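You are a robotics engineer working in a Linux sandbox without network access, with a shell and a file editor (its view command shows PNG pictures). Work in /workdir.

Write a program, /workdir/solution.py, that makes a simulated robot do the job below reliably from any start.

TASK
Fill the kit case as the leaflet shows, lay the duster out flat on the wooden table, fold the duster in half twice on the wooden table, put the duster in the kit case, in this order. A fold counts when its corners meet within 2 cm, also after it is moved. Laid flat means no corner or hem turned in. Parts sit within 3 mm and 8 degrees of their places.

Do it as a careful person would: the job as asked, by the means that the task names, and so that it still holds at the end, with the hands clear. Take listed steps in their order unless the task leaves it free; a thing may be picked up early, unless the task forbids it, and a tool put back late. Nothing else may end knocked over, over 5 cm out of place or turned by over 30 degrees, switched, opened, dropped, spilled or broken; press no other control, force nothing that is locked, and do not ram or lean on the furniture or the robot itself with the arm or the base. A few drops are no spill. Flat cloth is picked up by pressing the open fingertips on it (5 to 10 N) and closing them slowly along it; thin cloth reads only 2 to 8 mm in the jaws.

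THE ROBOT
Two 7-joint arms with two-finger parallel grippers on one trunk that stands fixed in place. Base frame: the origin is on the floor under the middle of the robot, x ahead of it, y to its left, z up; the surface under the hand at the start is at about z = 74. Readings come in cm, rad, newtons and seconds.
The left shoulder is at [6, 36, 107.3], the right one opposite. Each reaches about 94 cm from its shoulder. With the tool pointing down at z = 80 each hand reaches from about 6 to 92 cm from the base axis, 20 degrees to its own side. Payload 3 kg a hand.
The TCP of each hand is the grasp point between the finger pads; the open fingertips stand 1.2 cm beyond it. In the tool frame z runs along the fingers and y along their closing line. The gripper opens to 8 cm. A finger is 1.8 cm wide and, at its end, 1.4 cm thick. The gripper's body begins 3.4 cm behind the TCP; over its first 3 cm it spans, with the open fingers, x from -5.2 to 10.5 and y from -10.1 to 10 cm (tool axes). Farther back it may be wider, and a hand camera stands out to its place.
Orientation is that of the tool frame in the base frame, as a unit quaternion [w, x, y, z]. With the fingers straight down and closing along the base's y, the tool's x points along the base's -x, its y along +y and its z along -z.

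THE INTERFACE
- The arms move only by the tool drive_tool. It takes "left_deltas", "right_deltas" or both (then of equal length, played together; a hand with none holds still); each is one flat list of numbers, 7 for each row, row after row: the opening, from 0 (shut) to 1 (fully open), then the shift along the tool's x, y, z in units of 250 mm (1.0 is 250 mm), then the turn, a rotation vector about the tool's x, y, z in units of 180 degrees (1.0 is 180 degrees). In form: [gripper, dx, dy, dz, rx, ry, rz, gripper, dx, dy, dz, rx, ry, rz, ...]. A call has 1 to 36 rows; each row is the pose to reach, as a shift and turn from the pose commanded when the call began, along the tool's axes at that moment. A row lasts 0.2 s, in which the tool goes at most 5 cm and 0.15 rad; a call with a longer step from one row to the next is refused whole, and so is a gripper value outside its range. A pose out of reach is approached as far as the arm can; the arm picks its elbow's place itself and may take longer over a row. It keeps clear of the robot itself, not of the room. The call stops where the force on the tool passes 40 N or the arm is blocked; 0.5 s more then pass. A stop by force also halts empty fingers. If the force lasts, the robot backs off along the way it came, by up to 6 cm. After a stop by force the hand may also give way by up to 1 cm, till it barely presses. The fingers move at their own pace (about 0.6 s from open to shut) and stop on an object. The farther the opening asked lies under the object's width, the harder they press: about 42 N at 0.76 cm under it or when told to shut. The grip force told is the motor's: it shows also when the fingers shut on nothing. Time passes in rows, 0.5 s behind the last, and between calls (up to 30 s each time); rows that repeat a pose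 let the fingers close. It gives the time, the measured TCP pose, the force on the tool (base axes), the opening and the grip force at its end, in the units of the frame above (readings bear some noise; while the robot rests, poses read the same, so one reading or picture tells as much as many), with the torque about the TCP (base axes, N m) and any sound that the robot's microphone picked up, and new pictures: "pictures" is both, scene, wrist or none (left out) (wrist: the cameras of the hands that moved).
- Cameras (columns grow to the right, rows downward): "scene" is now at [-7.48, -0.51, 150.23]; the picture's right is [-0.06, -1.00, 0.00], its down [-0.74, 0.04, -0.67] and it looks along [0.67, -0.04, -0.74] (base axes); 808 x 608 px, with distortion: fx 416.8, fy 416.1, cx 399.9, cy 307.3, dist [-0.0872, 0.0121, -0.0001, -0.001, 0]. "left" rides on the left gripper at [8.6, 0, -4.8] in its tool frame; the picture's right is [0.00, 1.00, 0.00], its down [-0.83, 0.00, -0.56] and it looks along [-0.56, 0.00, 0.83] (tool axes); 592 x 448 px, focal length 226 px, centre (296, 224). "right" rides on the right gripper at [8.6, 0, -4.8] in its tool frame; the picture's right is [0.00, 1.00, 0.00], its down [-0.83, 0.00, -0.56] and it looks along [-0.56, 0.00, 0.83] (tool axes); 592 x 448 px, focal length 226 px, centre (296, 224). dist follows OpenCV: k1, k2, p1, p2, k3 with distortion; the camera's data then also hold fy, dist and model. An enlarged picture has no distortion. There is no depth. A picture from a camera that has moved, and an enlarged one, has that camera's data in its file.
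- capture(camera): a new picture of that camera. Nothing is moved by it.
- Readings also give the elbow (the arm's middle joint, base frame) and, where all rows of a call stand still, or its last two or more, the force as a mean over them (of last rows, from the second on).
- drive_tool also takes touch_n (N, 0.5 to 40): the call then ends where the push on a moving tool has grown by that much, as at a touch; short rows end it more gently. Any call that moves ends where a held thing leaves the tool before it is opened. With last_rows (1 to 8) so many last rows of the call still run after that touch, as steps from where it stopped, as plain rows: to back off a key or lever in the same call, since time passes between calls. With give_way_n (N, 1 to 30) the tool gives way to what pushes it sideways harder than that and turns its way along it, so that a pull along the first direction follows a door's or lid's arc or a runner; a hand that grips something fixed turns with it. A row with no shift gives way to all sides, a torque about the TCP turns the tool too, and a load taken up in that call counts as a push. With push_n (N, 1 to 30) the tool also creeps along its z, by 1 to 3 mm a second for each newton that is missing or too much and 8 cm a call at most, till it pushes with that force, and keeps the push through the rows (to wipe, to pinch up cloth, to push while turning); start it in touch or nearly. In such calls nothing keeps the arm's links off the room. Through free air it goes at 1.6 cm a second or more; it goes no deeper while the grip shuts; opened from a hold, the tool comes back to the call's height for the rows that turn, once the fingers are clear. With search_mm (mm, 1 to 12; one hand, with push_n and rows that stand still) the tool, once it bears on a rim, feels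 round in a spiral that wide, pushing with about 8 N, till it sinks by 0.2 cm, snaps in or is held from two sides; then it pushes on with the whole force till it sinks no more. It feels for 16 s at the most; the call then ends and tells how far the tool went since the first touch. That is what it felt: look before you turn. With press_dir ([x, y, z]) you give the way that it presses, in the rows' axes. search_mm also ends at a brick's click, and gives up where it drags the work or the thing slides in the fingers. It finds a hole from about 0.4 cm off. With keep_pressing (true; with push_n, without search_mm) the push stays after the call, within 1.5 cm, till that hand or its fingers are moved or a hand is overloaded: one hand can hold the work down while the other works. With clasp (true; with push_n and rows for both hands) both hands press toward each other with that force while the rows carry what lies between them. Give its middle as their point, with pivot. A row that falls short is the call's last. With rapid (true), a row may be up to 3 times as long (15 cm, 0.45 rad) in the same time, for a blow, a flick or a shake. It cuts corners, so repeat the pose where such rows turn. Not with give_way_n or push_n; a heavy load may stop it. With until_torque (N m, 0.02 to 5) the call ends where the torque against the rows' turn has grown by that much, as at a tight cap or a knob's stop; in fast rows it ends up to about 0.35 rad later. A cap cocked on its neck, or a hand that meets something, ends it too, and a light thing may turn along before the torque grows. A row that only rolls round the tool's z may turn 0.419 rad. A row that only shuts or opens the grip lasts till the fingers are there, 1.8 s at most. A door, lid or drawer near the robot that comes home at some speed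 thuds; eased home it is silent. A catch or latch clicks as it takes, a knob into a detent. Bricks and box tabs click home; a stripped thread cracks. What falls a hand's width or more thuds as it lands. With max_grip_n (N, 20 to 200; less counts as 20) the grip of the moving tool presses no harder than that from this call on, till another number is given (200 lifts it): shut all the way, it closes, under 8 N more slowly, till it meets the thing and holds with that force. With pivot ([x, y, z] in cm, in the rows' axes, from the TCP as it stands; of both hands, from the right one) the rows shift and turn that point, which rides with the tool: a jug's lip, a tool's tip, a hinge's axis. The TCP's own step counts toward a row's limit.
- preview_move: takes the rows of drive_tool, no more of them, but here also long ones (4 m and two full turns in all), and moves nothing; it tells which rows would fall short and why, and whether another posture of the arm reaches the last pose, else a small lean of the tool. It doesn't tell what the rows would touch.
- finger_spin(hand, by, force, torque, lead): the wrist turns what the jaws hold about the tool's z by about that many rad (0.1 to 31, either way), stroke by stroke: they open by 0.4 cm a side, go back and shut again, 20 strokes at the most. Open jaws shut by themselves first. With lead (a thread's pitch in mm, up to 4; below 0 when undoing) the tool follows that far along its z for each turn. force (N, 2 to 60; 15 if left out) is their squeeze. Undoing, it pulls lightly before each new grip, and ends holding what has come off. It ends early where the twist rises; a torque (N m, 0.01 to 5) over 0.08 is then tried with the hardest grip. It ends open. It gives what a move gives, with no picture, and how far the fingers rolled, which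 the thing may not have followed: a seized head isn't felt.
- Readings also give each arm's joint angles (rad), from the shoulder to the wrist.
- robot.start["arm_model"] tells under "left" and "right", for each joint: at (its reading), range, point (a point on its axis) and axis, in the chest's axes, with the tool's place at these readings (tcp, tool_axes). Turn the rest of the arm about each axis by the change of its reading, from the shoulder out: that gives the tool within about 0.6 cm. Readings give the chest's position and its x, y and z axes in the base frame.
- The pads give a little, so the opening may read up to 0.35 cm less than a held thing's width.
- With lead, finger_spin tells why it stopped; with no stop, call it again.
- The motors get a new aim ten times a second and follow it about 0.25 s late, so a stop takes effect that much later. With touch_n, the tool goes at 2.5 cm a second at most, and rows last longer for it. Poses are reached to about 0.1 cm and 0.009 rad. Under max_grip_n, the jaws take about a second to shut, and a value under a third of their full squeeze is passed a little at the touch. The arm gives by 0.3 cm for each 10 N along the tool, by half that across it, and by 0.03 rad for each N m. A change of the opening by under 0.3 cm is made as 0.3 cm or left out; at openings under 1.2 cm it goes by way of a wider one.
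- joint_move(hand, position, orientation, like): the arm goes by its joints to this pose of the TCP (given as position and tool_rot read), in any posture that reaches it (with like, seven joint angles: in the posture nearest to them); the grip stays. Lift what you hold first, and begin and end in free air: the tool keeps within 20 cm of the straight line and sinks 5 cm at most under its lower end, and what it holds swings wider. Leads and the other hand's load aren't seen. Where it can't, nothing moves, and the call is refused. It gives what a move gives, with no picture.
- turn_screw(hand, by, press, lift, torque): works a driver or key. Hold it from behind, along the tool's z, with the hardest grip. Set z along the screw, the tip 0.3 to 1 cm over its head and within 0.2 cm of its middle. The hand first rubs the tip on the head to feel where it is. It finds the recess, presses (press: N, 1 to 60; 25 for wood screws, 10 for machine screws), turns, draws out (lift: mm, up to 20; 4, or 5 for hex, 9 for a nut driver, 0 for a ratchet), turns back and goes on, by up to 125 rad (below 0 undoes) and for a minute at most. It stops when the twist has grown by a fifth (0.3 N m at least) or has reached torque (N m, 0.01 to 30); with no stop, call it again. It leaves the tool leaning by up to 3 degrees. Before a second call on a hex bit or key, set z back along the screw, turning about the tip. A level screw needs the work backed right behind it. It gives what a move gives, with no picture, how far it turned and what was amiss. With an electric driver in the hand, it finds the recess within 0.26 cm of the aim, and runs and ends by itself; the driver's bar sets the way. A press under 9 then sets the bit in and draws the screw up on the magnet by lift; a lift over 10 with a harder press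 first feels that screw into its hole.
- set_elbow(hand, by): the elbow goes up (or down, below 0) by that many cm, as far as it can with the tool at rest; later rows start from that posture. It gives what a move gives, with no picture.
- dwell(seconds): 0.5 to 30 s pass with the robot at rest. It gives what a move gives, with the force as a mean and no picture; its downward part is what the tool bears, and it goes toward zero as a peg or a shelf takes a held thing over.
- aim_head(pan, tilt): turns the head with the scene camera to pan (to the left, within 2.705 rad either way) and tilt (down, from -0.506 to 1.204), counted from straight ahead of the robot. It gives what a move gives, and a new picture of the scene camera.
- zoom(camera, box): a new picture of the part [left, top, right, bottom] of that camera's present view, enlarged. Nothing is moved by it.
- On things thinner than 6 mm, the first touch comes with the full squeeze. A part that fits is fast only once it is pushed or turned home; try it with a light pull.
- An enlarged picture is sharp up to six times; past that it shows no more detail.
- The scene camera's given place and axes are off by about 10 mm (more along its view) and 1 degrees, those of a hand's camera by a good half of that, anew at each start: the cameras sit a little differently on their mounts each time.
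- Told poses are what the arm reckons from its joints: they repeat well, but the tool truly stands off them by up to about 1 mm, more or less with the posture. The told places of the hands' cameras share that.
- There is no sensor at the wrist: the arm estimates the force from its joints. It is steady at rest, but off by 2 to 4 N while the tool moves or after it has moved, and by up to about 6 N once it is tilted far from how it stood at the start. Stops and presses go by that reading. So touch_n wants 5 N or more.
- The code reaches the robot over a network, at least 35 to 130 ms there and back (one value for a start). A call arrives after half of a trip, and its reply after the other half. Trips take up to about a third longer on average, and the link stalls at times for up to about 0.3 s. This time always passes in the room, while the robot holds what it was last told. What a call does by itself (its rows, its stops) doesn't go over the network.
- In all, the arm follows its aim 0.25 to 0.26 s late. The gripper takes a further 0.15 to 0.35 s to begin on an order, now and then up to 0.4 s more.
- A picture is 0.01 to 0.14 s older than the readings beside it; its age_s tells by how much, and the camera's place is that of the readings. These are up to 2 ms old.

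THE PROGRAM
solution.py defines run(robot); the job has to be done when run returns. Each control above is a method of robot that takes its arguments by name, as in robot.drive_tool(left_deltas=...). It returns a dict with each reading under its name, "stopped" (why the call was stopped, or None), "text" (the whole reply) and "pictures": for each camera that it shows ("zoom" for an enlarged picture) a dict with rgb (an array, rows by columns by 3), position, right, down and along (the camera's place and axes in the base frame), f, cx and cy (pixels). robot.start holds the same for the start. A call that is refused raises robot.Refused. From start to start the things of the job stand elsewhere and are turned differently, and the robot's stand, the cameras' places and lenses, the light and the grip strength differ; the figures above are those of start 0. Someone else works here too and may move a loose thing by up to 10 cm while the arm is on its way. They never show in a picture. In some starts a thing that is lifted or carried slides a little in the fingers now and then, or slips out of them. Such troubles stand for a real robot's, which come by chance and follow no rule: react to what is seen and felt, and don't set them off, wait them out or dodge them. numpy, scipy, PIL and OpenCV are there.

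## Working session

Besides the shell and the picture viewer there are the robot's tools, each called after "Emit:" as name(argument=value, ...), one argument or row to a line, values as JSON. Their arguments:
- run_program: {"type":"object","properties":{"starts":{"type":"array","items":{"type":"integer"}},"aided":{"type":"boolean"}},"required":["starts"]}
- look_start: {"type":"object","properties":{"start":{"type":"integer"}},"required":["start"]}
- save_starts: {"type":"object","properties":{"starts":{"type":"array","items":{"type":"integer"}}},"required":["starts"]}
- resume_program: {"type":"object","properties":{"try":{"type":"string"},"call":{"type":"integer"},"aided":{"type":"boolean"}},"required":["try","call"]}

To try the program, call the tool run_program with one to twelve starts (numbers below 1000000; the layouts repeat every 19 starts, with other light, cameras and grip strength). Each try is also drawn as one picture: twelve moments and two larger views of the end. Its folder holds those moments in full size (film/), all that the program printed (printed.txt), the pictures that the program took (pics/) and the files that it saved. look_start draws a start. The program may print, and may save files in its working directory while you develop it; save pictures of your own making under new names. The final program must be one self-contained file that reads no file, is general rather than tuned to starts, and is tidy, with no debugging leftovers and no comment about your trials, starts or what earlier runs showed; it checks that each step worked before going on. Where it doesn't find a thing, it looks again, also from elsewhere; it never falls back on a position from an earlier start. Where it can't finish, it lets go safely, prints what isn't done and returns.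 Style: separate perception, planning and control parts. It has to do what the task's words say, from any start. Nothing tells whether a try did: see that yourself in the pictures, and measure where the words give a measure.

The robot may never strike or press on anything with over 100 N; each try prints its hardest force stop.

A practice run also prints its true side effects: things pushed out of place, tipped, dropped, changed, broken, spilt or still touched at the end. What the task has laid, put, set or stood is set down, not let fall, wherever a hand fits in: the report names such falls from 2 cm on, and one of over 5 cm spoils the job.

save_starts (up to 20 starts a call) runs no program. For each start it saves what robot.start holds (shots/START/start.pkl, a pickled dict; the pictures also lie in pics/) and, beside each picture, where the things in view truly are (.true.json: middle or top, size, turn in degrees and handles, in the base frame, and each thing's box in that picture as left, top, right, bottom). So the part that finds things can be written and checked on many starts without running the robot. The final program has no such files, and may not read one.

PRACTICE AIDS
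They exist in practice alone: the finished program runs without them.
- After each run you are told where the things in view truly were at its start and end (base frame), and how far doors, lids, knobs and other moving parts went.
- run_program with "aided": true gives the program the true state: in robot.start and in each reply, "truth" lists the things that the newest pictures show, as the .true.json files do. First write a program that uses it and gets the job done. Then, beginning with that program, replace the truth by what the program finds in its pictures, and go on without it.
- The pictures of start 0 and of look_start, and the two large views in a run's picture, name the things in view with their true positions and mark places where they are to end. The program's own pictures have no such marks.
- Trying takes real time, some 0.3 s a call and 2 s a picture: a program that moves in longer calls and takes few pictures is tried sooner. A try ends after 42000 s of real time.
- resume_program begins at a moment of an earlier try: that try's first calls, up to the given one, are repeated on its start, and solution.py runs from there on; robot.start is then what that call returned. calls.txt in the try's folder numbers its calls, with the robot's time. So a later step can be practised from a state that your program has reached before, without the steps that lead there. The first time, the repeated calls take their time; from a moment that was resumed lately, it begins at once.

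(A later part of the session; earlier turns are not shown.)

```bash
cd /workdir; cat src/p_duster.py; cat dev/work.py; cat dev/d6.py; cat dev/build.sh
```

```text
class DusterWork:
    """Lays the duster flat, folds it twice and puts it in the case."""
    HOLDING = 0.08                   # the least opening that shows cloth between the pads
    LAYER = 0.108                    # what each flat layer adds to it

    def __init__(self, place):
        self.place, self.arms, self.eyes, self.table = place, place.arms, place.eyes, place.table
        self.planner = DusterPlanner(place.table, place.case)
        self.arms.obstacles = self.planner.obstacles
        self.seen_at = self.table.left - 26
        self.trailing = 0.0          # 1 if the far hem trailed when the duster was last laid, -1 if the near
        self.slack = 0.0             # how much of its length that lay had to leave in wrinkles
        self.side = None             # the side that the hem lay on by which it was last laid
        self.overhangs = False       # whether so much of it hangs over the table's edge that it may slide off

    # ---- looking

    def sheet_in(self, picture, z):
        table = self.table
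        plan = Plan(picture, (table.front - 5, table.right), (table.back, table.left), z, 0.125)
        on_case = np.all(np.abs(self.place.case.local(plan.places)) < CASE_HALF + 1, axis=-1)
        return Sheet(plan, np.where(on_case, 0.3, 0.2))

    def take_view(self):
        """Takes a hand right above where the duster was seen, and the other aside; returns the first."""
        table = self.table
        hand = "left" if self.seen_at > self.planner.case_side else "right"
        view = pulled_into_reach(hand, Pose((table.front + 15, max(self.seen_at, table.right + 22), 116), 0, 20))
        aside = Pose((table.front + 4, np.clip(view.position[1] - 42, table.right + 20, -25), 110))
        step = {"left": view, "right": aside} if hand == "left" else {"left": self.place.park("left"), "right": view}
        if not self.place.go(step, opening=FULL_OPENING):
            return None
        for tangled in filter(self.arms.is_tangled, HANDS):
            self.arms.untangle(tangled, step[tangled])
        return hand

    def look(self, z=TABLE_Z + 0.2):
        """The duster's outline at height z, seen from right above it."""
        elsewhere = [self.place.case.middle[1], self.planner.lane - 10, self.planner.lane + 30]
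        for _ in range(8):
            hand = self.take_view()
            picture = hand and self.eyes.look(hand)
            sheet = picture and self.sheet_in(picture, z)
            if not (sheet and sheet.found):
                self.seen_at = elsewhere.pop() if elsewhere else self.seen_at
            elif abs(sheet.middle[1] - self.seen_at) > 12:
                self.seen_at = sheet.middle[1]
            else:
                outline = np.c_[sheet.outline, np.full(len(sheet.outline), z)]
                closer = self.sheet_in(self.eyes.enlarge(hand, picture, outline, 2.0), z)
                self.overhangs = np.sum(sheet.outline[:, 0] < self.table.front + 0.3) * OUTLINE_STEP > 12
                return closer if closer.found else sheet
        raise Unfinished("the duster can't be found")

    # ---- taking and letting go

    def holds(self, hand):
        return self.arms.opening[hand] == 0 and self.arms.width(hand) > self.HOLDING

    def press(self, rows, openings, push, **options):
        """Drives through short steps with the fingertips pressed down; True unless that is stopped."""
        down = np.mean([-UP @ pose.axes for pose in rows[0].values()], axis=0)
        return self.arms.send(rows, openings, push_n=push, press_dir=down.tolist(), **options)

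    def press_shut(self, pinches, more):
        """Presses the open fingertips on the cloth and closes them along it."""
        now = self.arms.poses(pinches)
        shares = (1, 1, 1, 1, 0.85, 0.7, 0.55, 0.4, 0.2, 0, 0)
        rows = [{hand: pose.shifted(pose.axes[:, 1] * 0.03 * (k % 2)) for hand, pose in now.items()}
                for k in range(len(shares))]
        openings = [{hand: pinch.opening * share for hand, pinch in pinches.items()} for share in shares]
        if not self.press(rows, openings, max(pinch.push for pinch in pinches.values()) + more, max_grip_n=30):
            self.arms.jaws(pinches, 0.0)

    def sweep_shut(self, hands):
        """Lowers the open fingertips till they touch, and closes them without pressing."""
        for hand in hands:
            self.arms.shift([hand], UP * -1.1, pace=0.12, touch_n=5)
        self.arms.jaws(hands, 0.0, 4, max_grip_n=200)

    def pinch(self, pinches, more=0.0):
        """Pinches the cloth; False if the hands can't get there."""
        start = {hand: pose.shifted(UP * 0.55) for hand, pose in poses_of(pinches).items()}
        if not self.place.approach(start, {hand: pinch.opening for hand, pinch in pinches.items()}):
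            self.planner.refused += poses_of(pinches).items()
            return False
        pressed = {hand: pinch for hand, pinch in pinches.items() if pinch.push}
        if pressed:
            self.press_shut(pressed, more)
        swept = [hand for hand, pinch in pinches.items() if not pinch.push]
        if swept:
            self.sweep_shut(swept)
        self.arms.shift(pinches, UP * 0.6, max_grip_n=200)
        return True

    def take(self, pinches):
        """Pinches up the cloth, once more with a hand that comes up empty; True if all hands hold it."""
        if len(pinches) == 1 and not any(map(self.holds, HANDS)):
            self.place.make_room_for(*pinches)
        if self.pinch(pinches):
            empty = {hand: pinch for hand, pinch in pinches.items() if not self.holds(hand)}
            if not empty or (self.pinch(empty, 3.0) and all(self.holds(hand) for hand in pinches)):
                self.planner.refused = []
                return True
        self.set_down()
        return False

    def release(self, hands, opening=7.0):
        self.arms.jaws(hands, opening)
        self.arms.rise(hands, 82, pace=2.5)

    def carry(self, steps, pace):
        """Takes the duster through steps; if that fails, sets it down."""
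        if all(map(self.holds, steps[0])) and self.arms.move(*steps, pace=pace) and all(map(self.holds, steps[-1])):
            return True
        self.set_down()
        return False

    def set_down(self):
        """Lets the duster go on the table: where it is, if it has hardly left it, else on a free spot."""
        arms, holding = self.arms, [hand for hand in HANDS if self.holds(hand)]
        spot, poses = np.array([self.table.front + 18, self.planner.lane + 5]), arms.poses(holding)
        if holding and not self.overhangs and all(
                pose.position[2] < 83 and self.table.holds(pose.position, 2)
                and pose.position[1] > self.planner.case_side + 3 for pose in poses.values()):
            arms.move(landed(poses), pace=2.0)
        elif len(holding) == 2:
            pair = Pair(poses)
            arms.move(*pair.swing(spot, 92, 92), pair.step(spot, PINCH_Z + 1.5), pace=2.5)
        elif holding:
            self.place.make_room_for(*holding)
            arms.rise(holding, 100)
            arms.move(*({hand: leaned_into_reach(hand, Pose(at(spot, z), WRIST_MIDDLE[hand])) for hand in holding}
                        for z in (105, PINCH_Z + 3)), pace=2.5)
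        self.release(HANDS)
        self.seen_at = spot[1]

    # ---- laying flat

    def drag_out(self, sheet, tips):
        """Hangs the duster from the first tip in reach and draws it along the table.

        Returns where that tip ends, if the duster was drawn out in full.
        """
        for hand, tip in itertools.product(HANDS, tips):
            pinches = cheapest(self.planner.pinches(hand, sheet, tip))
            if pinches:
                break
        else:
            raise Unfinished("the duster lies out of reach")
        steps = self.planner.drag(hand)
        up = leaned_into_reach(hand, pinches[0].pose.raised_to(92 if hand == "left" else 112))
        if not (self.take({hand: pinches[0]}) and self.carry([{hand: up}], 3.5) and self.carry(steps[:1], 3.5)
                and self.carry(steps[1:], 2.5)):
            return None
        head = self.arms.pose(hand).position[:2]
        self.release([hand], 4.0)
        self.seen_at, self.trailing, self.side = head[1] - 18, 0.0, None
        return head if hand == "left" else None

    def spread(self, plan):
        arms = self.arms
        if all(self.take(pinches) and self.carry(steps, 3.5) for pinches, steps in plan.takes()):
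            arms.move(plan.stretched(), pace=0.4, touch_n=6)
            if self.carry(plan.lay(Pair(arms.poses()).span - 0.9), 2.0):
                self.release(HANDS)
                self.seen_at, self.trailing, self.slack = plan.lane, -plan.way, plan.slack

    def likely_hems(self, sheet, most):
        """The pairs of tips to lay the duster by, the best first.

        It is turned the same way from one lay to the next, so that each corner gets to trail.
        """
        costs = {0: 0.0, 1: 0.0, -1: 0.0, 2: 3.0 if sheet.area > 750 else 1.5}
        if self.side in (-1, 0, 1) and not self.planner.peeling:
            costs.update({-self.side: 1.2, 0: 2.0})
        return cheapest((cost + costs[side_of(a, b)], (a, b)) for cost, a, b in hems(sheet, self.trailing) if cost < most)

    def lay_by_hem(self, sheet, most):
        """Lays the duster by its likeliest hem, after sliding that within good reach; False if there is none."""
        for tips in self.likely_hems(sheet, most)[:3]:
            strokes = self.planner.fetches(sheet, tips)
            if strokes is None:
                continue
            for hand, press, shift in filter(None, strokes):
                self.stroke({hand: press}, {hand: shift})
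            if any(strokes):
                sheet = self.look()
                tips = [sheet.tip_near(tip.place + (stroke[2][:2] if stroke else 0)) for tip, stroke in zip(tips, strokes)]
            plan = dist(*(tip.place for tip in tips)) > 15 and (
                self.planner.spread(sheet, *tips, True, 0.0) or self.planner.spread(sheet, *tips, True))
            if plan:
                self.spread(plan)
                self.side = side_of(*tips)
            return True
        return False

    def stroke(self, presses, shifts, turn=0.0):
        """Presses fingertips on the cloth, and slides and turns them with it."""
        if len(presses) == 1:
            self.place.make_room_for(*presses)
        openings = {hand: press.opening for hand, press in presses.items()}
        if self.place.approach({hand: pose.shifted(UP * 0.9) for hand, pose in poses_of(presses).items()}, openings, 81):
            now, longest = self.arms.poses(presses), max(map(np.linalg.norm, shifts.values()))
            shares = np.r_[np.zeros(5), np.linspace(0, 1, min(3 + int(max(longest / 0.7, abs(turn) / 2)), 30)), 1]
            self.press([{hand: pose.shifted(shifts[hand] * share).turned(UP, turn * share) for hand, pose in now.items()}
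                        for share in shares], [openings] * len(shares), max(press.push for press in presses.values()))
            self.arms.rise(presses, 81, pace=2.0)

    def smooth(self, sheet):
        """Draws the corners of a nearly flat duster out, two at a time."""
        for presses, shifts in self.planner.smoothing(sheet):
            self.stroke(presses, shifts)
        self.trailing = 0.0

    def open_kite(self, sheet, head):
        """Lays the duster by the tip that it was drawn out by, and a point of its flank; False if it can't."""
        tip = sheet.tip_near(head)
        plan = self.planner.spread(sheet, tip, kite_flank(sheet, tip), False)
        if plan:
            self.spread(plan)
        return bool(plan)

    def is_slack(self, sheet, before):
        """Whether smoothing is worth while, after it gave these areas."""
        least = min(before[-1] + 15, 1060) if before else 930 - 30 * self.slack
        return len(before) < 2 and sheet.area > least and sheet.bluntness() < 2.2

    def lay_flat(self):
        """Draws the duster out, lays it by its hems and smooths it; returns the plan for its first fold."""
        head, best, idle, near, smoothed = None, 0.0, 0, 0, []
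        for _ in range(80):
            sheet = self.look()
            near += sheet.area > 1030
            if sheet.area > 1060 and sheet.shortfall() < min(0.65 + 0.03 * near, 1.0):
                plan = self.planner.first_fold(sheet.quadrilateral(), self.trailing)
                if plan:
                    return plan
            if self.is_slack(sheet, smoothed):
                self.smooth(sheet)
                smoothed.append(sheet.area)
                continue
            best, idle = (sheet.area, 0) if sheet.area > best + 40 else (best, idle + 1)
            smoothed, self.slack = [], 0.0
            self.planner.peeling = sheet.area < 600 and self.side is not None and not self.planner.peeling
            if head is not None:
                laid = self.lay_by_hem(sheet, -1.2) or self.open_kite(sheet, head)
            else:
                laid = sheet.area > 300 and idle < (7 if sheet.area > 800 else 3) and self.lay_by_hem(sheet, 1.2)
            tips = likely_corners(sheet)[:4] + [sheet.tip_at(sheet.outline[:, 0].argmin())]
            if head is not None:
                tips.sort(key=lambda tip: -dist(tip.place, head))
            head = None
            if not laid:
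                head, best, idle = self.drag_out(sheet, tips), 0.0, 0
        raise Unfinished("the duster won't lie flat")

    # ---- folding

    def slide_to_edge(self, sheet, is_neat, plan_slide):
        """Draws the folded duster along the table till a corner overhangs; returns its corners then, or None."""
        for _ in range(5):
            corners = sheet.quadrilateral()
            slide = plan_slide(corners) if is_neat(sheet) else ()
            if not slide:
                return corners if slide is None else None
            self.stroke(*slide)
            sheet = self.look()
        return None

    def scoop(self, plan):
        """Closes the jaws on an overhanging corner; False if the hand can't get there."""
        arms, (above, *way) = self.arms, plan.way_in()
        self.place.make_room_for(plan.hand)
        if not (self.place.go(above, opening=FULL_OPENING) and arms.can_reach(way)):
            return False
        if arms.move(way[0], pace=0.5, touch_n=10) and arms.move(*way[1:], pace=0.7):
            arms.play(plan.closing())
            return True
        arms.move(way[0], above, pace=1.5)
        return False

    def layers(self, hand):
        """How many layers of cloth lie between the pads."""
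        return round(self.arms.width(hand) / self.LAYER)

    def first_fold(self, plan):
        """Lays the flat duster down doubled, and pushes its crease over."""
        self.trailing, self.side, self.planner.peeling = 0.0, 2, False
        if self.take(plan.pinches) and self.carry(plan.lift(), 2.2) and self.carry(plan.lay(), 1.6):
            self.arms.play(plan.push_over())
            self.seen_at = plan.centre[1]

    def take_end(self, corners):
        """Takes the right end of the duster, folded once, in both hands; returns the plan for it, or None."""
        plan = next((plan for plan in self.planner.turnovers(corners) if self.scoop(plan.scoop)), None)
        if plan is None:
            return None
        if self.layers("left") == 2 and any(
                self.pinch({"right": plan.pinch}, more) and self.holds("right") for more in (0.0, 3.0)):
            return plan
        self.release(["right"])
        self.arms.play(plan.scoop.undoing())
        return None

    def aim(self, plan):
        """Looks where the end that stays lies now; False if it isn't there."""
        ends = np.array([at(end, TABLE_Z) for end in (plan.near, plan.far)])
        sheet = self.sheet_in(self.eyes.enlarge("left", self.eyes.look("left"),
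                                                np.vstack([ends, ends - at(plan.along * 7, 0)]), 4.0), TABLE_Z + 0.3)
        seen = np.array([sheet.corner_near(end) for end in ends]) if sheet.found and sheet.tips else ends[:, :2] + 99
        if np.linalg.norm(seen - ends[:, :2], axis=1).max() > 5:
            return False
        plan.aim_at(*seen)
        return True

    def second_fold(self):
        """Carries one end of the duster, folded once, over on to the other; True if it gets there."""
        for _ in range(2):
            corners = self.slide_to_edge(self.look(), Sheet.is_half, self.planner.slide_half)
            plan = None if corners is None else self.take_end(corners)
            if plan or corners is None:
                break
        if not (plan and self.carry(plan.rise(), 1.6)):
            return False
        if not self.aim(plan):
            self.set_down()
            return False
        if not self.carry(plan.fall(), 1.2):
            return False
        self.arms.play(plan.letting_go("right"))
        self.place.make_room_for("left")
        self.arms.play(plan.letting_go("left"))
        self.seen_at = plan.near[1] - 9
        return True

    # ---- putting it away

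    def stow(self):
        """Takes the folded duster by its corners and lays it in the tray; True if it gets there."""
        for _ in range(2):
            corners = self.slide_to_edge(self.look(), Sheet.is_quarter, self.planner.slide_quarter)
            plan = None if corners is None else next(filter(self.scoop, self.planner.scoops(corners)), None)
            if plan is None:
                return False
            if self.layers("right") >= 4:
                break
            self.arms.play(plan.undoing())
        else:
            return False
        over, *lay = self.planner.stow(plan)
        if not (self.carry(plan.lift() + [over], 2.0) and self.carry(lay, 1.4)):
            return False
        self.arms.play(self.planner.leave(plan))
        self.seen_at = self.place.case.middle[1]
        return True

    def run(self):
        """Goes through the steps, and begins anew from the flat duster where one of them goes wrong."""
        for _ in range(12):
            self.first_fold(self.lay_flat())
            if self.second_fold() and self.stow() and self.planner.is_stowed(self.look(TRAY_Z + 0.4)):
                return
        raise Unfinished("the duster won't stay folded")
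def mismatch():
    c = np.array(TRUTH['duster']['own_corners'])
    return np.array([[dist(a, b) for b in c] for a in c])[np.triu_indices(4, 1)].round(1)
def variant_rng(robot):
    return np.random.default_rng(int(robot.start['pictures']['scene']['rgb'][::37, ::41].astype(int).sum()))
class Logged(DusterWork):
    tag = 'x'
    def sheet_in(s, picture, z):
        s.pictures = getattr(s, 'pictures', [])[-1:] + [picture]
        return super().sheet_in(picture, z)
    def look(s, z=TABLE_Z + 0.2):
        sheet = super().look(z); t = s.table
        show_sheet(s, sheet, Plan(s.pictures[0], (t.front - 5, t.right), (t.back, t.left), 74.2, .125), s.tag)
        keep(f'look{COUNT[0]:02d}', dict(picture=raw(s.pictures[1]), truth=TRUTH.get('duster'), table=vars(s.table), tag=s.tag, case=(*s.place.case.middle, s.place.case.yaw), mount=s.eyes.mount))
        if s.tag.startswith('fold'): log('FOLDED', s.tag, sheet.sides().round(1), round(sheet.area), TRUTH.get('duster') and mismatch())
        else: log('  hems', [(round(float(c), 1), a.place.round(1).tolist(), b.place.round(1).tolist()) for c, a, b in sorted(hems(sheet, s.trailing), key=lambda h: h[0])[:3]])
        return sheet
    def pinch(s, pinches, more=0.0, in_turn=False):
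        mark(s, *[p.pose for p in pinches.values()]); ok = super().pinch(pinches, more, in_turn)
        log('PINCH' if ok else 'NOPINCH', s.tag, more, {h: s.arms.width(h) for h in pinches}, [(p.opening, p.push, p.pose.angles.round().astype(int).tolist(), round(wrist_bend(h, p.pose)), s.arms.readings[h + '_joint angles'][5]) for h, p in pinches.items()])
        return ok
    def drag_out(s, *a):
        s.tag = 'drag'; return super().drag_out(*a)
    def smooth(s, sheet):
        s.tag = 'smooth'; log('SMOOTH'); return super().smooth(sheet)
    def stroke(s, presses, shifts):
        mark(s, *[p.pose for p in presses.values()]); return super().stroke(presses, shifts)
    def spread(s, plan):
        s.tag = 'toward' if plan.way < 0 else 'away'; log('LAY', s.tag, 'turn', round(Pair(poses_of(plan.pinches)).turn), 'takes', len(plan.takes()), 'slack', plan.slack, 'peel', s.planner.peeling, {h: a[0].round() for h, a in plan.pair.angles.items()})
        return super().spread(plan)
    def lay_by_hem(s, sheet, most):
        s.tag = 'fetch'; return super().lay_by_hem(sheet, most)
    def fold(s, plan, in_turn=False):
        s.tag = 'fold2' if in_turn else 'fold1'; log('PLAN', s.tag, plan and plan.centre); return super().fold(plan, in_turn)
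    def stow(s, square):
        s.tag = 'stow'; return super().stow(square)
    def carry(s, steps, pace):
        ok = super().carry(steps, pace)
        if not ok: log('CARRYFAIL')
        return ok
def tray_look(work, tag):
    case = work.place.case; c = case.place(TRAY_MIDDLE)
    work.place.go({'right': leaned_into_reach('right', Pose((c[0] - 2, c[1], 102), 0, 25))}, opening=8)
    pic = work.eyes.look('right'); pic = work.eyes.enlarge('right', pic, case.place(TRAY_MIDDLE + TRAY_HALF * np.array([[1, 1], [1, -1], [-1, 1], [-1, -1]]), 75), 2)
    keep('tray', dict(picture=raw(pic), truth=TRUTH.get('duster'), case=(*case.middle, case.yaw)))
    plan = Plan(pic, c[:2] - 13, c[:2] + 13, 75, .0625); cv2.imwrite('top_99_tray.jpg', np.uint8(np.clip(plan.rgb[::-1, ::-1, ::-1], 0, 255)))
    if TRUTH.get('duster'): log('FOLDED tray', mismatch(), (np.array(TRUTH['duster']['own_corners']) - at(c, 74)).round(1).tolist(), TRUTH['duster']['top_z'])
def lay_variant(plan, name):
    z = PINCH_Z + HALF_FOLD - plan.gathered; F = plan.front; end = plan.centre + [HALF_FOLD / 2 - plan.gathered + 0.7, 0]
    way = dict(std=[(F - .5, z - 3.5), (F + 4, z - 3.5), (F + 9, z - 3.5)], entry=[(F - 2, z + 3), (F - 2, z - 7.5), (F + 3, z - 7.5), (F + 6.5, z - 4), (F + 9, z - 3.5)],
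               deep=[(F - 2, z + 3), (F - 2, z - 6.5), (F + 5, z - 6.5), (F + 12, z - 6.5)], none=[(F + 4, z + 1), (F + 7, z - .3)])[name]
    return [plan.leaning(*p) for p in (*way[:-1], *np.linspace(way[-1], (end[0], PINCH_Z + .9), 6)[:-1])] + [landed(plan.pair.step(end, PINCH_Z))]
class Trial(Logged):
    limit = 1000; shots = 0
    def look(s, z=TABLE_Z + 0.2):
        if s.arms.readings['time'] > s.limit and not s.tag.startswith(('fold', 'stow')): raise Unfinished('time')
        return super().look(z)
    def phase(s, name):
        s.arms.robot.capture(camera='scene'); log('PHASE', name, TRUTH['duster']['own_corners'], [s.arms.width(h) for h in HANDS], 'call', s.arms.robot.n)
    def push_over(s, plan, length=4.5):
        if s.tag == 'fold1': length = float(s.rng.choice((4.5, 6.0))); log('OVER', length)
        return super().push_over(plan, length)
    def fold(s, plan, in_turn=False):
        if not (in_turn and plan): return super().fold(plan, in_turn)
        s.tag = 'fold2'; s.trailing, s.side, s.planner.peeling = 0.0, 2, False
        if not (s.take(plan.pinches, True) and s.carry(plan.lift(), 2.2)): return None
        for k, name in enumerate(s.rng.permutation(['std', 'entry', 'deep', 'none'])):
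            if k and not s.carry(plan.lift()[-3:], 2.2): return None
            s.phase('hang')
            if not s.carry(lay_variant(plan, name), 1.6): return None
            s.phase(name)
        s.push_over(plan); s.seen_at = plan.centre[1]
        return s.look()
    def closeups(s, sheet, hand, tag, views, z):
        corner = at(sheet.quadrilateral()[2], z); out = []; s.place.make_room_for(hand)
        for way, elevation, distance, pitch in views:
            eye = corner - at(heading(way), 0) * distance * np.cos(np.radians(elevation)) + UP * distance * np.sin(np.radians(elevation))
            pose = leaned_into_reach(hand, Pose((0, 0, 0), way, pitch).moved_to(eye - Pose((0, 0, 0), way, pitch).place([8.6, 0, -4.8])))
            if not s.place.go({hand: pose}, opening=8): log('NOVIEW', way, elevation); continue
            pic = s.eyes.look(hand); out.append(raw(s.eyes.enlarge(hand, pic, corner[None] + [1, -1, 0], 4.0)))
        s.shots += 1; keep(f'close{s.shots:02d}_{tag}', dict(pictures=out, truth=TRUTH['duster'], corner=corner, front=s.table.front, case=(*s.place.case.middle, s.place.case.yaw)))
        log('CLOSE', tag, s.shots, mismatch(), TRUTH['duster']['own_corners'], 'call', s.arms.robot.n); s.arms.rise([hand], 90)
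def run(robot):
    robot = Spy(robot)
    try:
        place = Workplace(robot); place.survey(); log('SURVEY', robot.time); t = Trial(place); t.rng = variant_rng(robot)
        while robot.time < t.limit - 100:
            sheet = t.fold(t.lay_flat()); line = sheet and sheet.middle_line()
            if line:
                sheet = t.fold(t.planner.second_fold(*line), in_turn=True) or t.look()
                if sheet.area < 340: t.closeups(sheet, 'left', 'table', ((-15, 45, 16, 0), (-75, 45, 16, 0), (-45, 20, 19, -10)), 74.5)
            t.tag = 'unfold'
        print('done')
    except Unfinished as e: print('unfinished', e)
    except Exception: log(traceback.format_exc()); print('crashed')
#!/bin/bash
# build.sh tail.py... : the program's parts plus the harness and an experiment
cd /workdir; cat src/*.py dev/spy.py "$@" > solution.py; python3 -m py_compile solution.py && wc -l solution.py
```

```bash
cd /workdir; cat src/a_geometry.py src/k_arms.py src/m_place.py; sed -n 300,315p src/h_plan_duster.py
```

```text
"""Fill the cleaning kit, lay the duster flat, fold it twice and put it in the case.

Lengths are in cm, angles in degrees, and places in the robot's base frame.
The file has four parts: geometry, perception, planning and control.
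"""
import contextlib
import copy
import itertools

import cv2
import numpy as np
from scipy import ndimage, optimize, spatial
from scipy.spatial.transform import Rotation

# =====================================================================================
# Geometry
# =====================================================================================

TABLE_Z = 74.0
FINGERTIP = 1.2                      # the fingertips' reach beyond the TCP
HANDS = ("left", "right")
SIDE = {"left": 1.0, "right": -1.0}
UP = np.array([0.0, 0.0, 1.0])


def unit(v):
    v = np.asarray(v, float)
    return v / max(np.linalg.norm(v), 1e-9)


def dist(a, b):
    return float(np.linalg.norm(np.asarray(a, float) - np.asarray(b, float)))


def at(point, z):
    """The point with the same x and y at height z."""
    return np.array([point[0], point[1], z], float)


def bearing(v):
    return float(np.degrees(np.arctan2(v[1], v[0])))


def heading(angle):
    return np.array([np.cos(np.radians(angle)), np.sin(np.radians(angle))])


def perp(v):
    return np.array([-v[1], v[0]], float)


def wrap(angle, period=360.0):
    return (angle + period / 2) % period - period / 2


def about(axis, angle):
    return Rotation.from_rotvec(unit(axis) * np.radians(angle)).as_matrix()


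def turn_between(a, b):
    return Rotation.from_matrix(a.T @ b).as_rotvec()


def continued(before, turn):
    """The rotation vector `turn`, told the long way round if that goes on from `before`."""
    return min(turn, turn - 2 * np.pi * unit(turn), key=lambda other: dist(other, before))


class Pose:
    """The place and attitude of a tool.

    With no pitch and roll the fingers point down and the hand's camera looks toward the
    bearing `yaw`; the fingers close across that bearing. A positive pitch leans the hand
    away from its camera's side, and roll leans it along its closing line.
    """
    DOWN = np.diag([-1.0, 1.0, -1.0])

    def __init__(self, position, yaw=0.0, pitch=0.0, roll=0.0):
        self.position = np.array(position, float)
        self.angles = np.array([yaw, pitch, roll], float)
        self.yaw = float(yaw)
        self.axes = Rotation.from_euler("ZYX", self.angles, degrees=True).as_matrix() @ self.DOWN

    @staticmethod
    def from_axes(position, axes):
        return Pose(position, *Rotation.from_matrix(axes @ Pose.DOWN).as_euler("ZYX", degrees=True))

    @staticmethod
    def read(reply, hand):
        w, x, y, z = reply[hand + "_tool_rot"]
        return Pose.from_axes(reply[hand + "_position"], Rotation.from_quat([x, y, z, w]).as_matrix())

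    def moved_to(self, position):
        return Pose(position, *self.angles)

    def shifted(self, shift):
        return self.moved_to(self.position + shift)

    def raised_to(self, z):
        return self.moved_to(at(self.position, z))

    def turned(self, axis, angle):
        return Pose.from_axes(self.position, about(axis, angle) @ self.axes)

    def toward(self, other, share):
        return Pose(self.position + (other.position - self.position) * share,
                    *(self.angles + (other.angles - self.angles) * share))

    def place(self, local):
        return self.position + np.asarray(local, float) @ self.axes.T


# =====================================================================================
# Control
# =====================================================================================

class Unfinished(Exception):
    """A part of the job can't be done."""


class Arms:
    """Moves the hands through steps in the base frame and keeps the latest readings."""
    ROWS, ROW_TURN = 36, 7.2

    def __init__(self, robot):
        self.robot = robot
        self.readings = dict(robot.start)
        self.opening = {hand: self.width(hand) for hand in HANDS}
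        self.obstacles = []
        self.stopped = None

    def pose(self, hand):
        return unwound(hand, Pose.read(self.readings, hand))

    def poses(self, hands=HANDS):
        return {hand: self.pose(hand) for hand in hands}

    def width(self, hand):
        return self.readings[hand + "_gripper_width"]

    def force(self, hand):
        return np.array(self.readings[hand + "_ft_force"])

    def is_at(self, step):
        return all(dist(self.pose(hand).position, pose.position) < 1.2
                   and np.linalg.norm(turn_between(self.pose(hand).axes, pose.axes)) < 0.06
                   for hand, pose in step.items())

    def deltas(self, rows, openings):
        """The robot's form of steps, each with an opening for every hand."""
        deltas = {}
        for hand, now in self.poses(rows[0]).items():
            turn, deltas[hand + "_deltas"] = np.zeros(3), []
            for row, opening in zip(rows, openings):
                turn = continued(turn, turn_between(now.axes, row[hand].axes))
                deltas[hand + "_deltas"] += map(float, (
                    np.clip(opening[hand] / FULL_OPENING, 0, 1),
                    *(row[hand].position - now.position) @ now.axes / 25, *turn / np.pi))
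        return deltas

    def send(self, rows, openings, **options):
        """Drives through short steps in one call; True unless it is stopped."""
        self.readings.update(self.robot.drive_tool(pictures="none", **self.deltas(rows, openings), **options))
        self.opening.update(openings[-1])
        self.stopped = self.readings["stopped"]
        return not self.stopped

    def move(self, *steps, pace=4.5, opening=None, **options):
        """Takes the hands through steps, `pace` cm a row; True if they arrive.

        The jaws go to `opening`, which may be a dict with a value for each hand.
        """
        hands = [hand for hand in HANDS if any(hand in step for step in steps)]
        for hand in hands:
            self.lift_elbow(hand)
        grip = {hand: self.opening[hand] if opening is None else opening for hand in hands}
        if isinstance(opening, dict):
            grip = {hand: opening[hand] for hand in hands}
        rows = interpolated(self.poses(hands), steps, pace, self.ROW_TURN)
        return all(self.follow(rows[first:first + self.ROWS], grip, options) for first in range(0, len(rows), self.ROWS))

    def follow(self, rows, grip, options):
        """Drives through short steps, and takes them up once more where an arm that touches nothing balks."""
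        if not self.send(rows, [grip] * len(rows), **options):
            if "blocked" not in self.stopped or any(np.linalg.norm(self.force(hand)) > 10 for hand in grip):
                return False
            now = self.poses(grip)
            reached = np.argmin([sum(dist(row[hand].position, now[hand].position) for hand in grip) for row in rows])
            rest = interpolated(now, rows[reached:], 4.5, self.ROW_TURN)[:self.ROWS]
            if not self.send(rest, [grip] * len(rest), **options):
                return False
        return self.is_at(rows[-1])

    def play(self, rows):
        """Drives through (step, opening) rows that lie close together; True unless that is stopped."""
        steps, openings = [self.poses(rows[0][0])], []
        for step, opening in rows:
            fine = interpolated(steps[-1], [step], 4.5, self.ROW_TURN)
            steps, openings = steps + fine, openings + [dict.fromkeys(step, opening)] * len(fine)
        return self.send(steps[1:], openings)

    def can_reach(self, steps):
        """Whether the robot can take the way through these steps."""
        rows = interpolated(self.poses(), steps, 40.0, 70.0)[:self.ROWS]
        try:
            reply = self.robot.preview_move(**self.deltas(rows, [self.opening] * len(rows)))
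        except self.robot.Refused:
            return False
        return "fall short" not in reply["text"]

    def can_follow(self, steps):
        """Whether the way through these steps is clear of the room, and the robot can take it."""
        moving = {hand for step in steps for hand in step}
        return all(arms_gap(step) > 0.5 and min(clearance(self.obstacles, step[hand], 0.0) for hand in moving) > 0.2
                   for step in interpolated(self.poses(), steps, 3.0, 10.0)[1:]) and self.can_reach(steps)

    def travel(self, goal, onward=(), opening=None):
        """Takes hands through free air to a step, one first if need be, provided they can go onward."""
        routes = [[goal]] + [[{hand: goal[hand]}, goal] for hand in goal if len(goal) > 1]
        route = next((route for route in routes if self.can_follow([*route, *onward])), None)
        return route is not None and self.move(*route, opening=opening)

    def lift_elbow(self, hand):
        """Brings an elbow back up that has wandered aside, so that it stays clear of the room."""
        pose = self.pose(hand)
        aside = perp(unit((pose.place([0, 0, -20.7]) - SHOULDER[hand])[:2]))
        if pose.position[2] > 81 and abs((self.readings[hand + "_elbow"] - SHOULDER[hand])[:2] @ aside) > 9:
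            with contextlib.suppress(self.robot.Refused):
                self.readings.update(self.robot.set_elbow(hand=hand, by=20))

    def is_tangled(self, hand):
        """Whether the upper arm or the forearm has rolled far from where it is with the elbow up."""
        joints = self.readings[hand + "_joint angles"]
        return max(abs(joints[2]), abs(joints[4])) > 1.2

    def untangle(self, hand, pose):
        """Takes an arm by its joints to a pose, with the elbow up and the wrist unwound."""
        azimuth = np.radians(bearing(pose.position - SHOULDER[hand])) * -SIDE[hand]
        roll = azimuth + np.radians(unwound(hand, pose).yaw) * SIDE[hand]
        x, y, z, w = Rotation.from_matrix(pose.axes).as_quat()
        with contextlib.suppress(self.robot.Refused):
            self.readings.update(self.robot.joint_move(
                hand=hand, position=pose.position.tolist(), orientation=[w, x, y, z],
                like=[azimuth, -0.5, 0.0, 2.5, 0.0, 1.1, roll]))

    def jaws(self, hands, opening, rows=1, **options):
        """Opens or shuts the fingers, evenly over so many rows."""
        return self.send([self.poses(hands)] * rows,
                         [{hand: self.opening[hand] + (opening - self.opening[hand]) * (k + 1) / rows
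                           for hand in hands} for k in range(rows)], **options)

    def shift(self, hands, shift, **options):
        return self.move({hand: self.pose(hand).shifted(shift) for hand in hands}, **options)

    def rise(self, hands, z, **options):
        """Lifts those hands straight up that are lower than z."""
        low = {hand: leaned_into_reach(hand, pose.raised_to(z)) for hand, pose in self.poses(hands).items()
               if pose.position[2] < z - 0.5}
        return not low or self.move(low, **options)


class Eyes:
    """Takes pictures with the hands' cameras, corrected for their mounts and colour casts."""

    def __init__(self, robot):
        self.robot = robot
        self.mount = {hand: np.zeros(6) for hand in HANDS}
        self.gains = {}

    def corrected(self, hand, data):
        picture = Picture.read(data).remounted(self.mount[hand])
        return picture.tinted(self.gains.setdefault(hand, wood_gains(picture)))

    def look(self, hand):
        return self.corrected(hand, self.robot.capture(camera=hand)["pictures"][hand])

    def enlarge(self, hand, picture, points, margin):
        """An enlarged picture of the points and their surroundings, which the present `picture` shows."""
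        around = np.vstack([points + at(heading(angle) * margin * 1.4, 0) for angle in range(45, 360, 90)])
        return self.corrected(hand, self.robot.zoom(camera=hand, box=picture.box_round(around))["pictures"]["zoom"])


class Workplace:
    """The robot at its table: surveys it, and takes the hands about it."""
    LOOKOUTS = ((40, -34), (52, -18), (50, -48))
    RACK_VIEWS = {"right": ((-4, 2, 94, 0, 10), (-6, -2, 100, 70, 10), (-6, 3, 100, -80, 10)),
                  "left": ((-12, 20, 104, -30, 0), (-8, 24, 108, -90, 0), (-6, 24, 104, -140, 0))}
    CASE_VIEWS = ((6, -6, -90), (-3, -11, 0), (16, -6, -60), (-3, 16, 0), (-12, 0, -90))

    def __init__(self, robot):
        self.arms, self.eyes = Arms(robot), Eyes(robot)
        self.case = self.table = None

    # ---- getting about

    def park(self, hand):
        """A pose in which a hand is out of the other's way and view."""
        if hand == "left":
            return Pose((34, 42, 112))
        return Pose((28, -42 if self.case is None else self.case.middle[1] - 13, 114))

    def make_room_for(self, hand):
        other = HANDS[1 - HANDS.index(hand)]
        if not self.arms.is_at({other: self.park(other)}):
            self.go({other: self.park(other)})

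    def go(self, goal, onward=(), opening=None):
        """Takes hands to a step by a free way: directly, from above, or from their parking places."""
        arms = self.arms
        over = {hand: leaned_into_reach(hand, pose.raised_to(max(pose.position[2], 104)))
                for hand, pose in goal.items()}
        arms.rise(goal, min(88, *(pose.position[2] for pose in goal.values())))
        if arms.travel(goal, onward, opening):
            return True
        for retreat in (False, True):
            arms.rise(goal, 104)
            for hand in goal if retreat else ():
                arms.travel({hand: self.park(hand)})
                arms.untangle(hand, self.park(hand))
            if arms.travel(over, [goal, *onward], opening) and arms.move(goal):
                return True
        return False

    def approach(self, step, opening, height=84):
        """Takes open hands down on a step from above."""
        above, near = ({hand: pose.raised_to(z(pose)) for hand, pose in step.items()}
                       for z in (lambda pose: height, lambda pose: pose.position[2] + 2.5))
        return (self.go(above, [step], opening) and self.arms.move(near, pace=3.0)
                and self.arms.move(step, pace=1.3))

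    def hop(self, goal, opening=None):
        """Takes the right hand over the things on the table to a pose; True if it arrives."""
        start, middle = self.arms.pose("right"), self.case.place([-3, -4])
        for height in (94, 104):
            up, down = ([leaned_into_reach("right", higher) for higher in climb(
                self.table, pose, height - pose.position[2]) if pose.position[2] < height] for pose in (start, goal))
            leaving, coming = (leaned_into_reach("right", pose.moved_to(at(middle, height))) for pose in (start, goal))
            for detour in ([], [leaving], [coming], [leaving, coming]):
                steps = [{"right": pose} for pose in (*up, *detour, *down[::-1], goal)]
                if self.arms.can_follow(steps):
                    return self.arms.move(*steps, opening=opening)
        return False

    # ---- surveying

    def case_views(self):
        """Pictures of the case and its surroundings, from one side after another."""
        for x, y, yaw in self.CASE_VIEWS:
            if self.hop(pulled_into_reach("right", Pose(self.case.place([x, y], 109), yaw, 5)), FULL_OPENING):
                yield self.eyes.look("right")

    def remeasure_case(self, picture, empty):
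        """Takes up the place of the case from a picture; False if that doesn't show it."""
        rough, match = match_outline(picture.above_fingers(), self.case)
        case = match > 0.55 and refine_case(self.eyes.enlarge("right", picture, rough.rack_corners(), 1.0), rough, empty)
        self.case = case or self.case
        return bool(case)

    def find_case(self):
        for x, y in self.LOOKOUTS:
            self.go({"left": self.park("left"), "right": Pose((x, y, 114))})
            case, match = match_rack(self.eyes.look("right"), (x - 5, y - 41), (x + 60, y + 34),
                                     0.25, range(-30, 31, 5))
            if match > 0.7:
                return case
        raise Unfinished("the kit case can't be found")

    def overview(self):
        """Pictures of the whole table from both hands."""
        x, y = self.case.middle
        self.go({"left": Pose((x - 3, y + 45, 116), 0, 5),
                 "right": pulled_into_reach("right", Pose((x, y + 3, 112), 0, 10))})
        return {hand: self.eyes.look(hand) for hand in HANDS}

    def rack_views(self, hand):
        """Traced pictures of the empty rack from several sides."""
        views = []
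        self.make_room_for(hand)
        for x, y, z, yaw, pitch in self.RACK_VIEWS[hand]:
            pose = Pose(self.case.place([ROW_X + x, y], z), yaw, pitch)
            self.arms.move({hand: pulled_into_reach(hand, pose)})
            views.append(self.rack_view(hand, self.eyes.look(hand)))
        return views

    def rack_view(self, hand, picture):
        picture = self.eyes.enlarge(hand, picture, self.case.rack_corners(), 2.0)
        return picture, trace_rack(picture, self.case)

    def survey(self):
        """Finds the case and the table, and how the cameras sit on the hands."""
        for _ in range(3):
            self.eyes.mount = {hand: np.zeros(6) for hand in HANDS}
            self.case = self.find_case()
            overview = self.overview()
            views = {"right": [self.rack_view("right", overview["right"])] + self.rack_views("right"),
                     "left": self.rack_views("left")}
            views = {hand: [view for view in views[hand] if view[1]] for hand in HANDS}
            if len(views["right"]) < 3 or len(views["left"]) < 2:
                continue
            right, self.case, misfit = calibrate(views["right"], self.case)
            left, _, other_misfit = calibrate(views["left"], self.case, fixed=True)
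            self.eyes.mount = {"left": left, "right": right}
            self.table = Table([overview[hand].remounted(self.eyes.mount[hand]) for hand in HANDS])
            if self.table.found and max(misfit, other_misfit) < 0.04:
                self.arms.obstacles = fixtures(self.table) + case_solids(self.case)
                return
        raise Unfinished("the table and the case can't be measured")
               and dist(step[hand].axes, pose.axes) < 0.15 for hand, pose in self.refused):
            return False
        return (all(self.table.holds(pinch.fingertips(), -0.3).all()
                    and is_free(self.obstacles, {hand: pinch.pose}, pinch.opening)
                    for hand, pinch in pinches.items())
                and (len(step) < 2 or min(arms_gap({hand: pose.raised_to(z) for hand, pose in step.items()})
                                          for z in (PINCH_Z, 90)) > 0.6))

    def easiest(self, hand, pinches, shift=np.zeros(3)):
        """(cost, pinch) of the pinch that suits the arm best among those that fit, also when shifted; or None."""
        rated = sorted(((abs(pinch.pose.angles[1]) / 12 + strain(hand, pinch.pose), pinch) for pinch in pinches),
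                       key=lambda choice: choice[0])
        return next(((cost, pinch) for cost, pinch in rated if self.allows({hand: pinch})
                     and (not shift.any() or self.allows({hand: pinch.shifted(shift)}))), None)

    def pinches(self, hand, sheet, tip, leeway=5.0):
```

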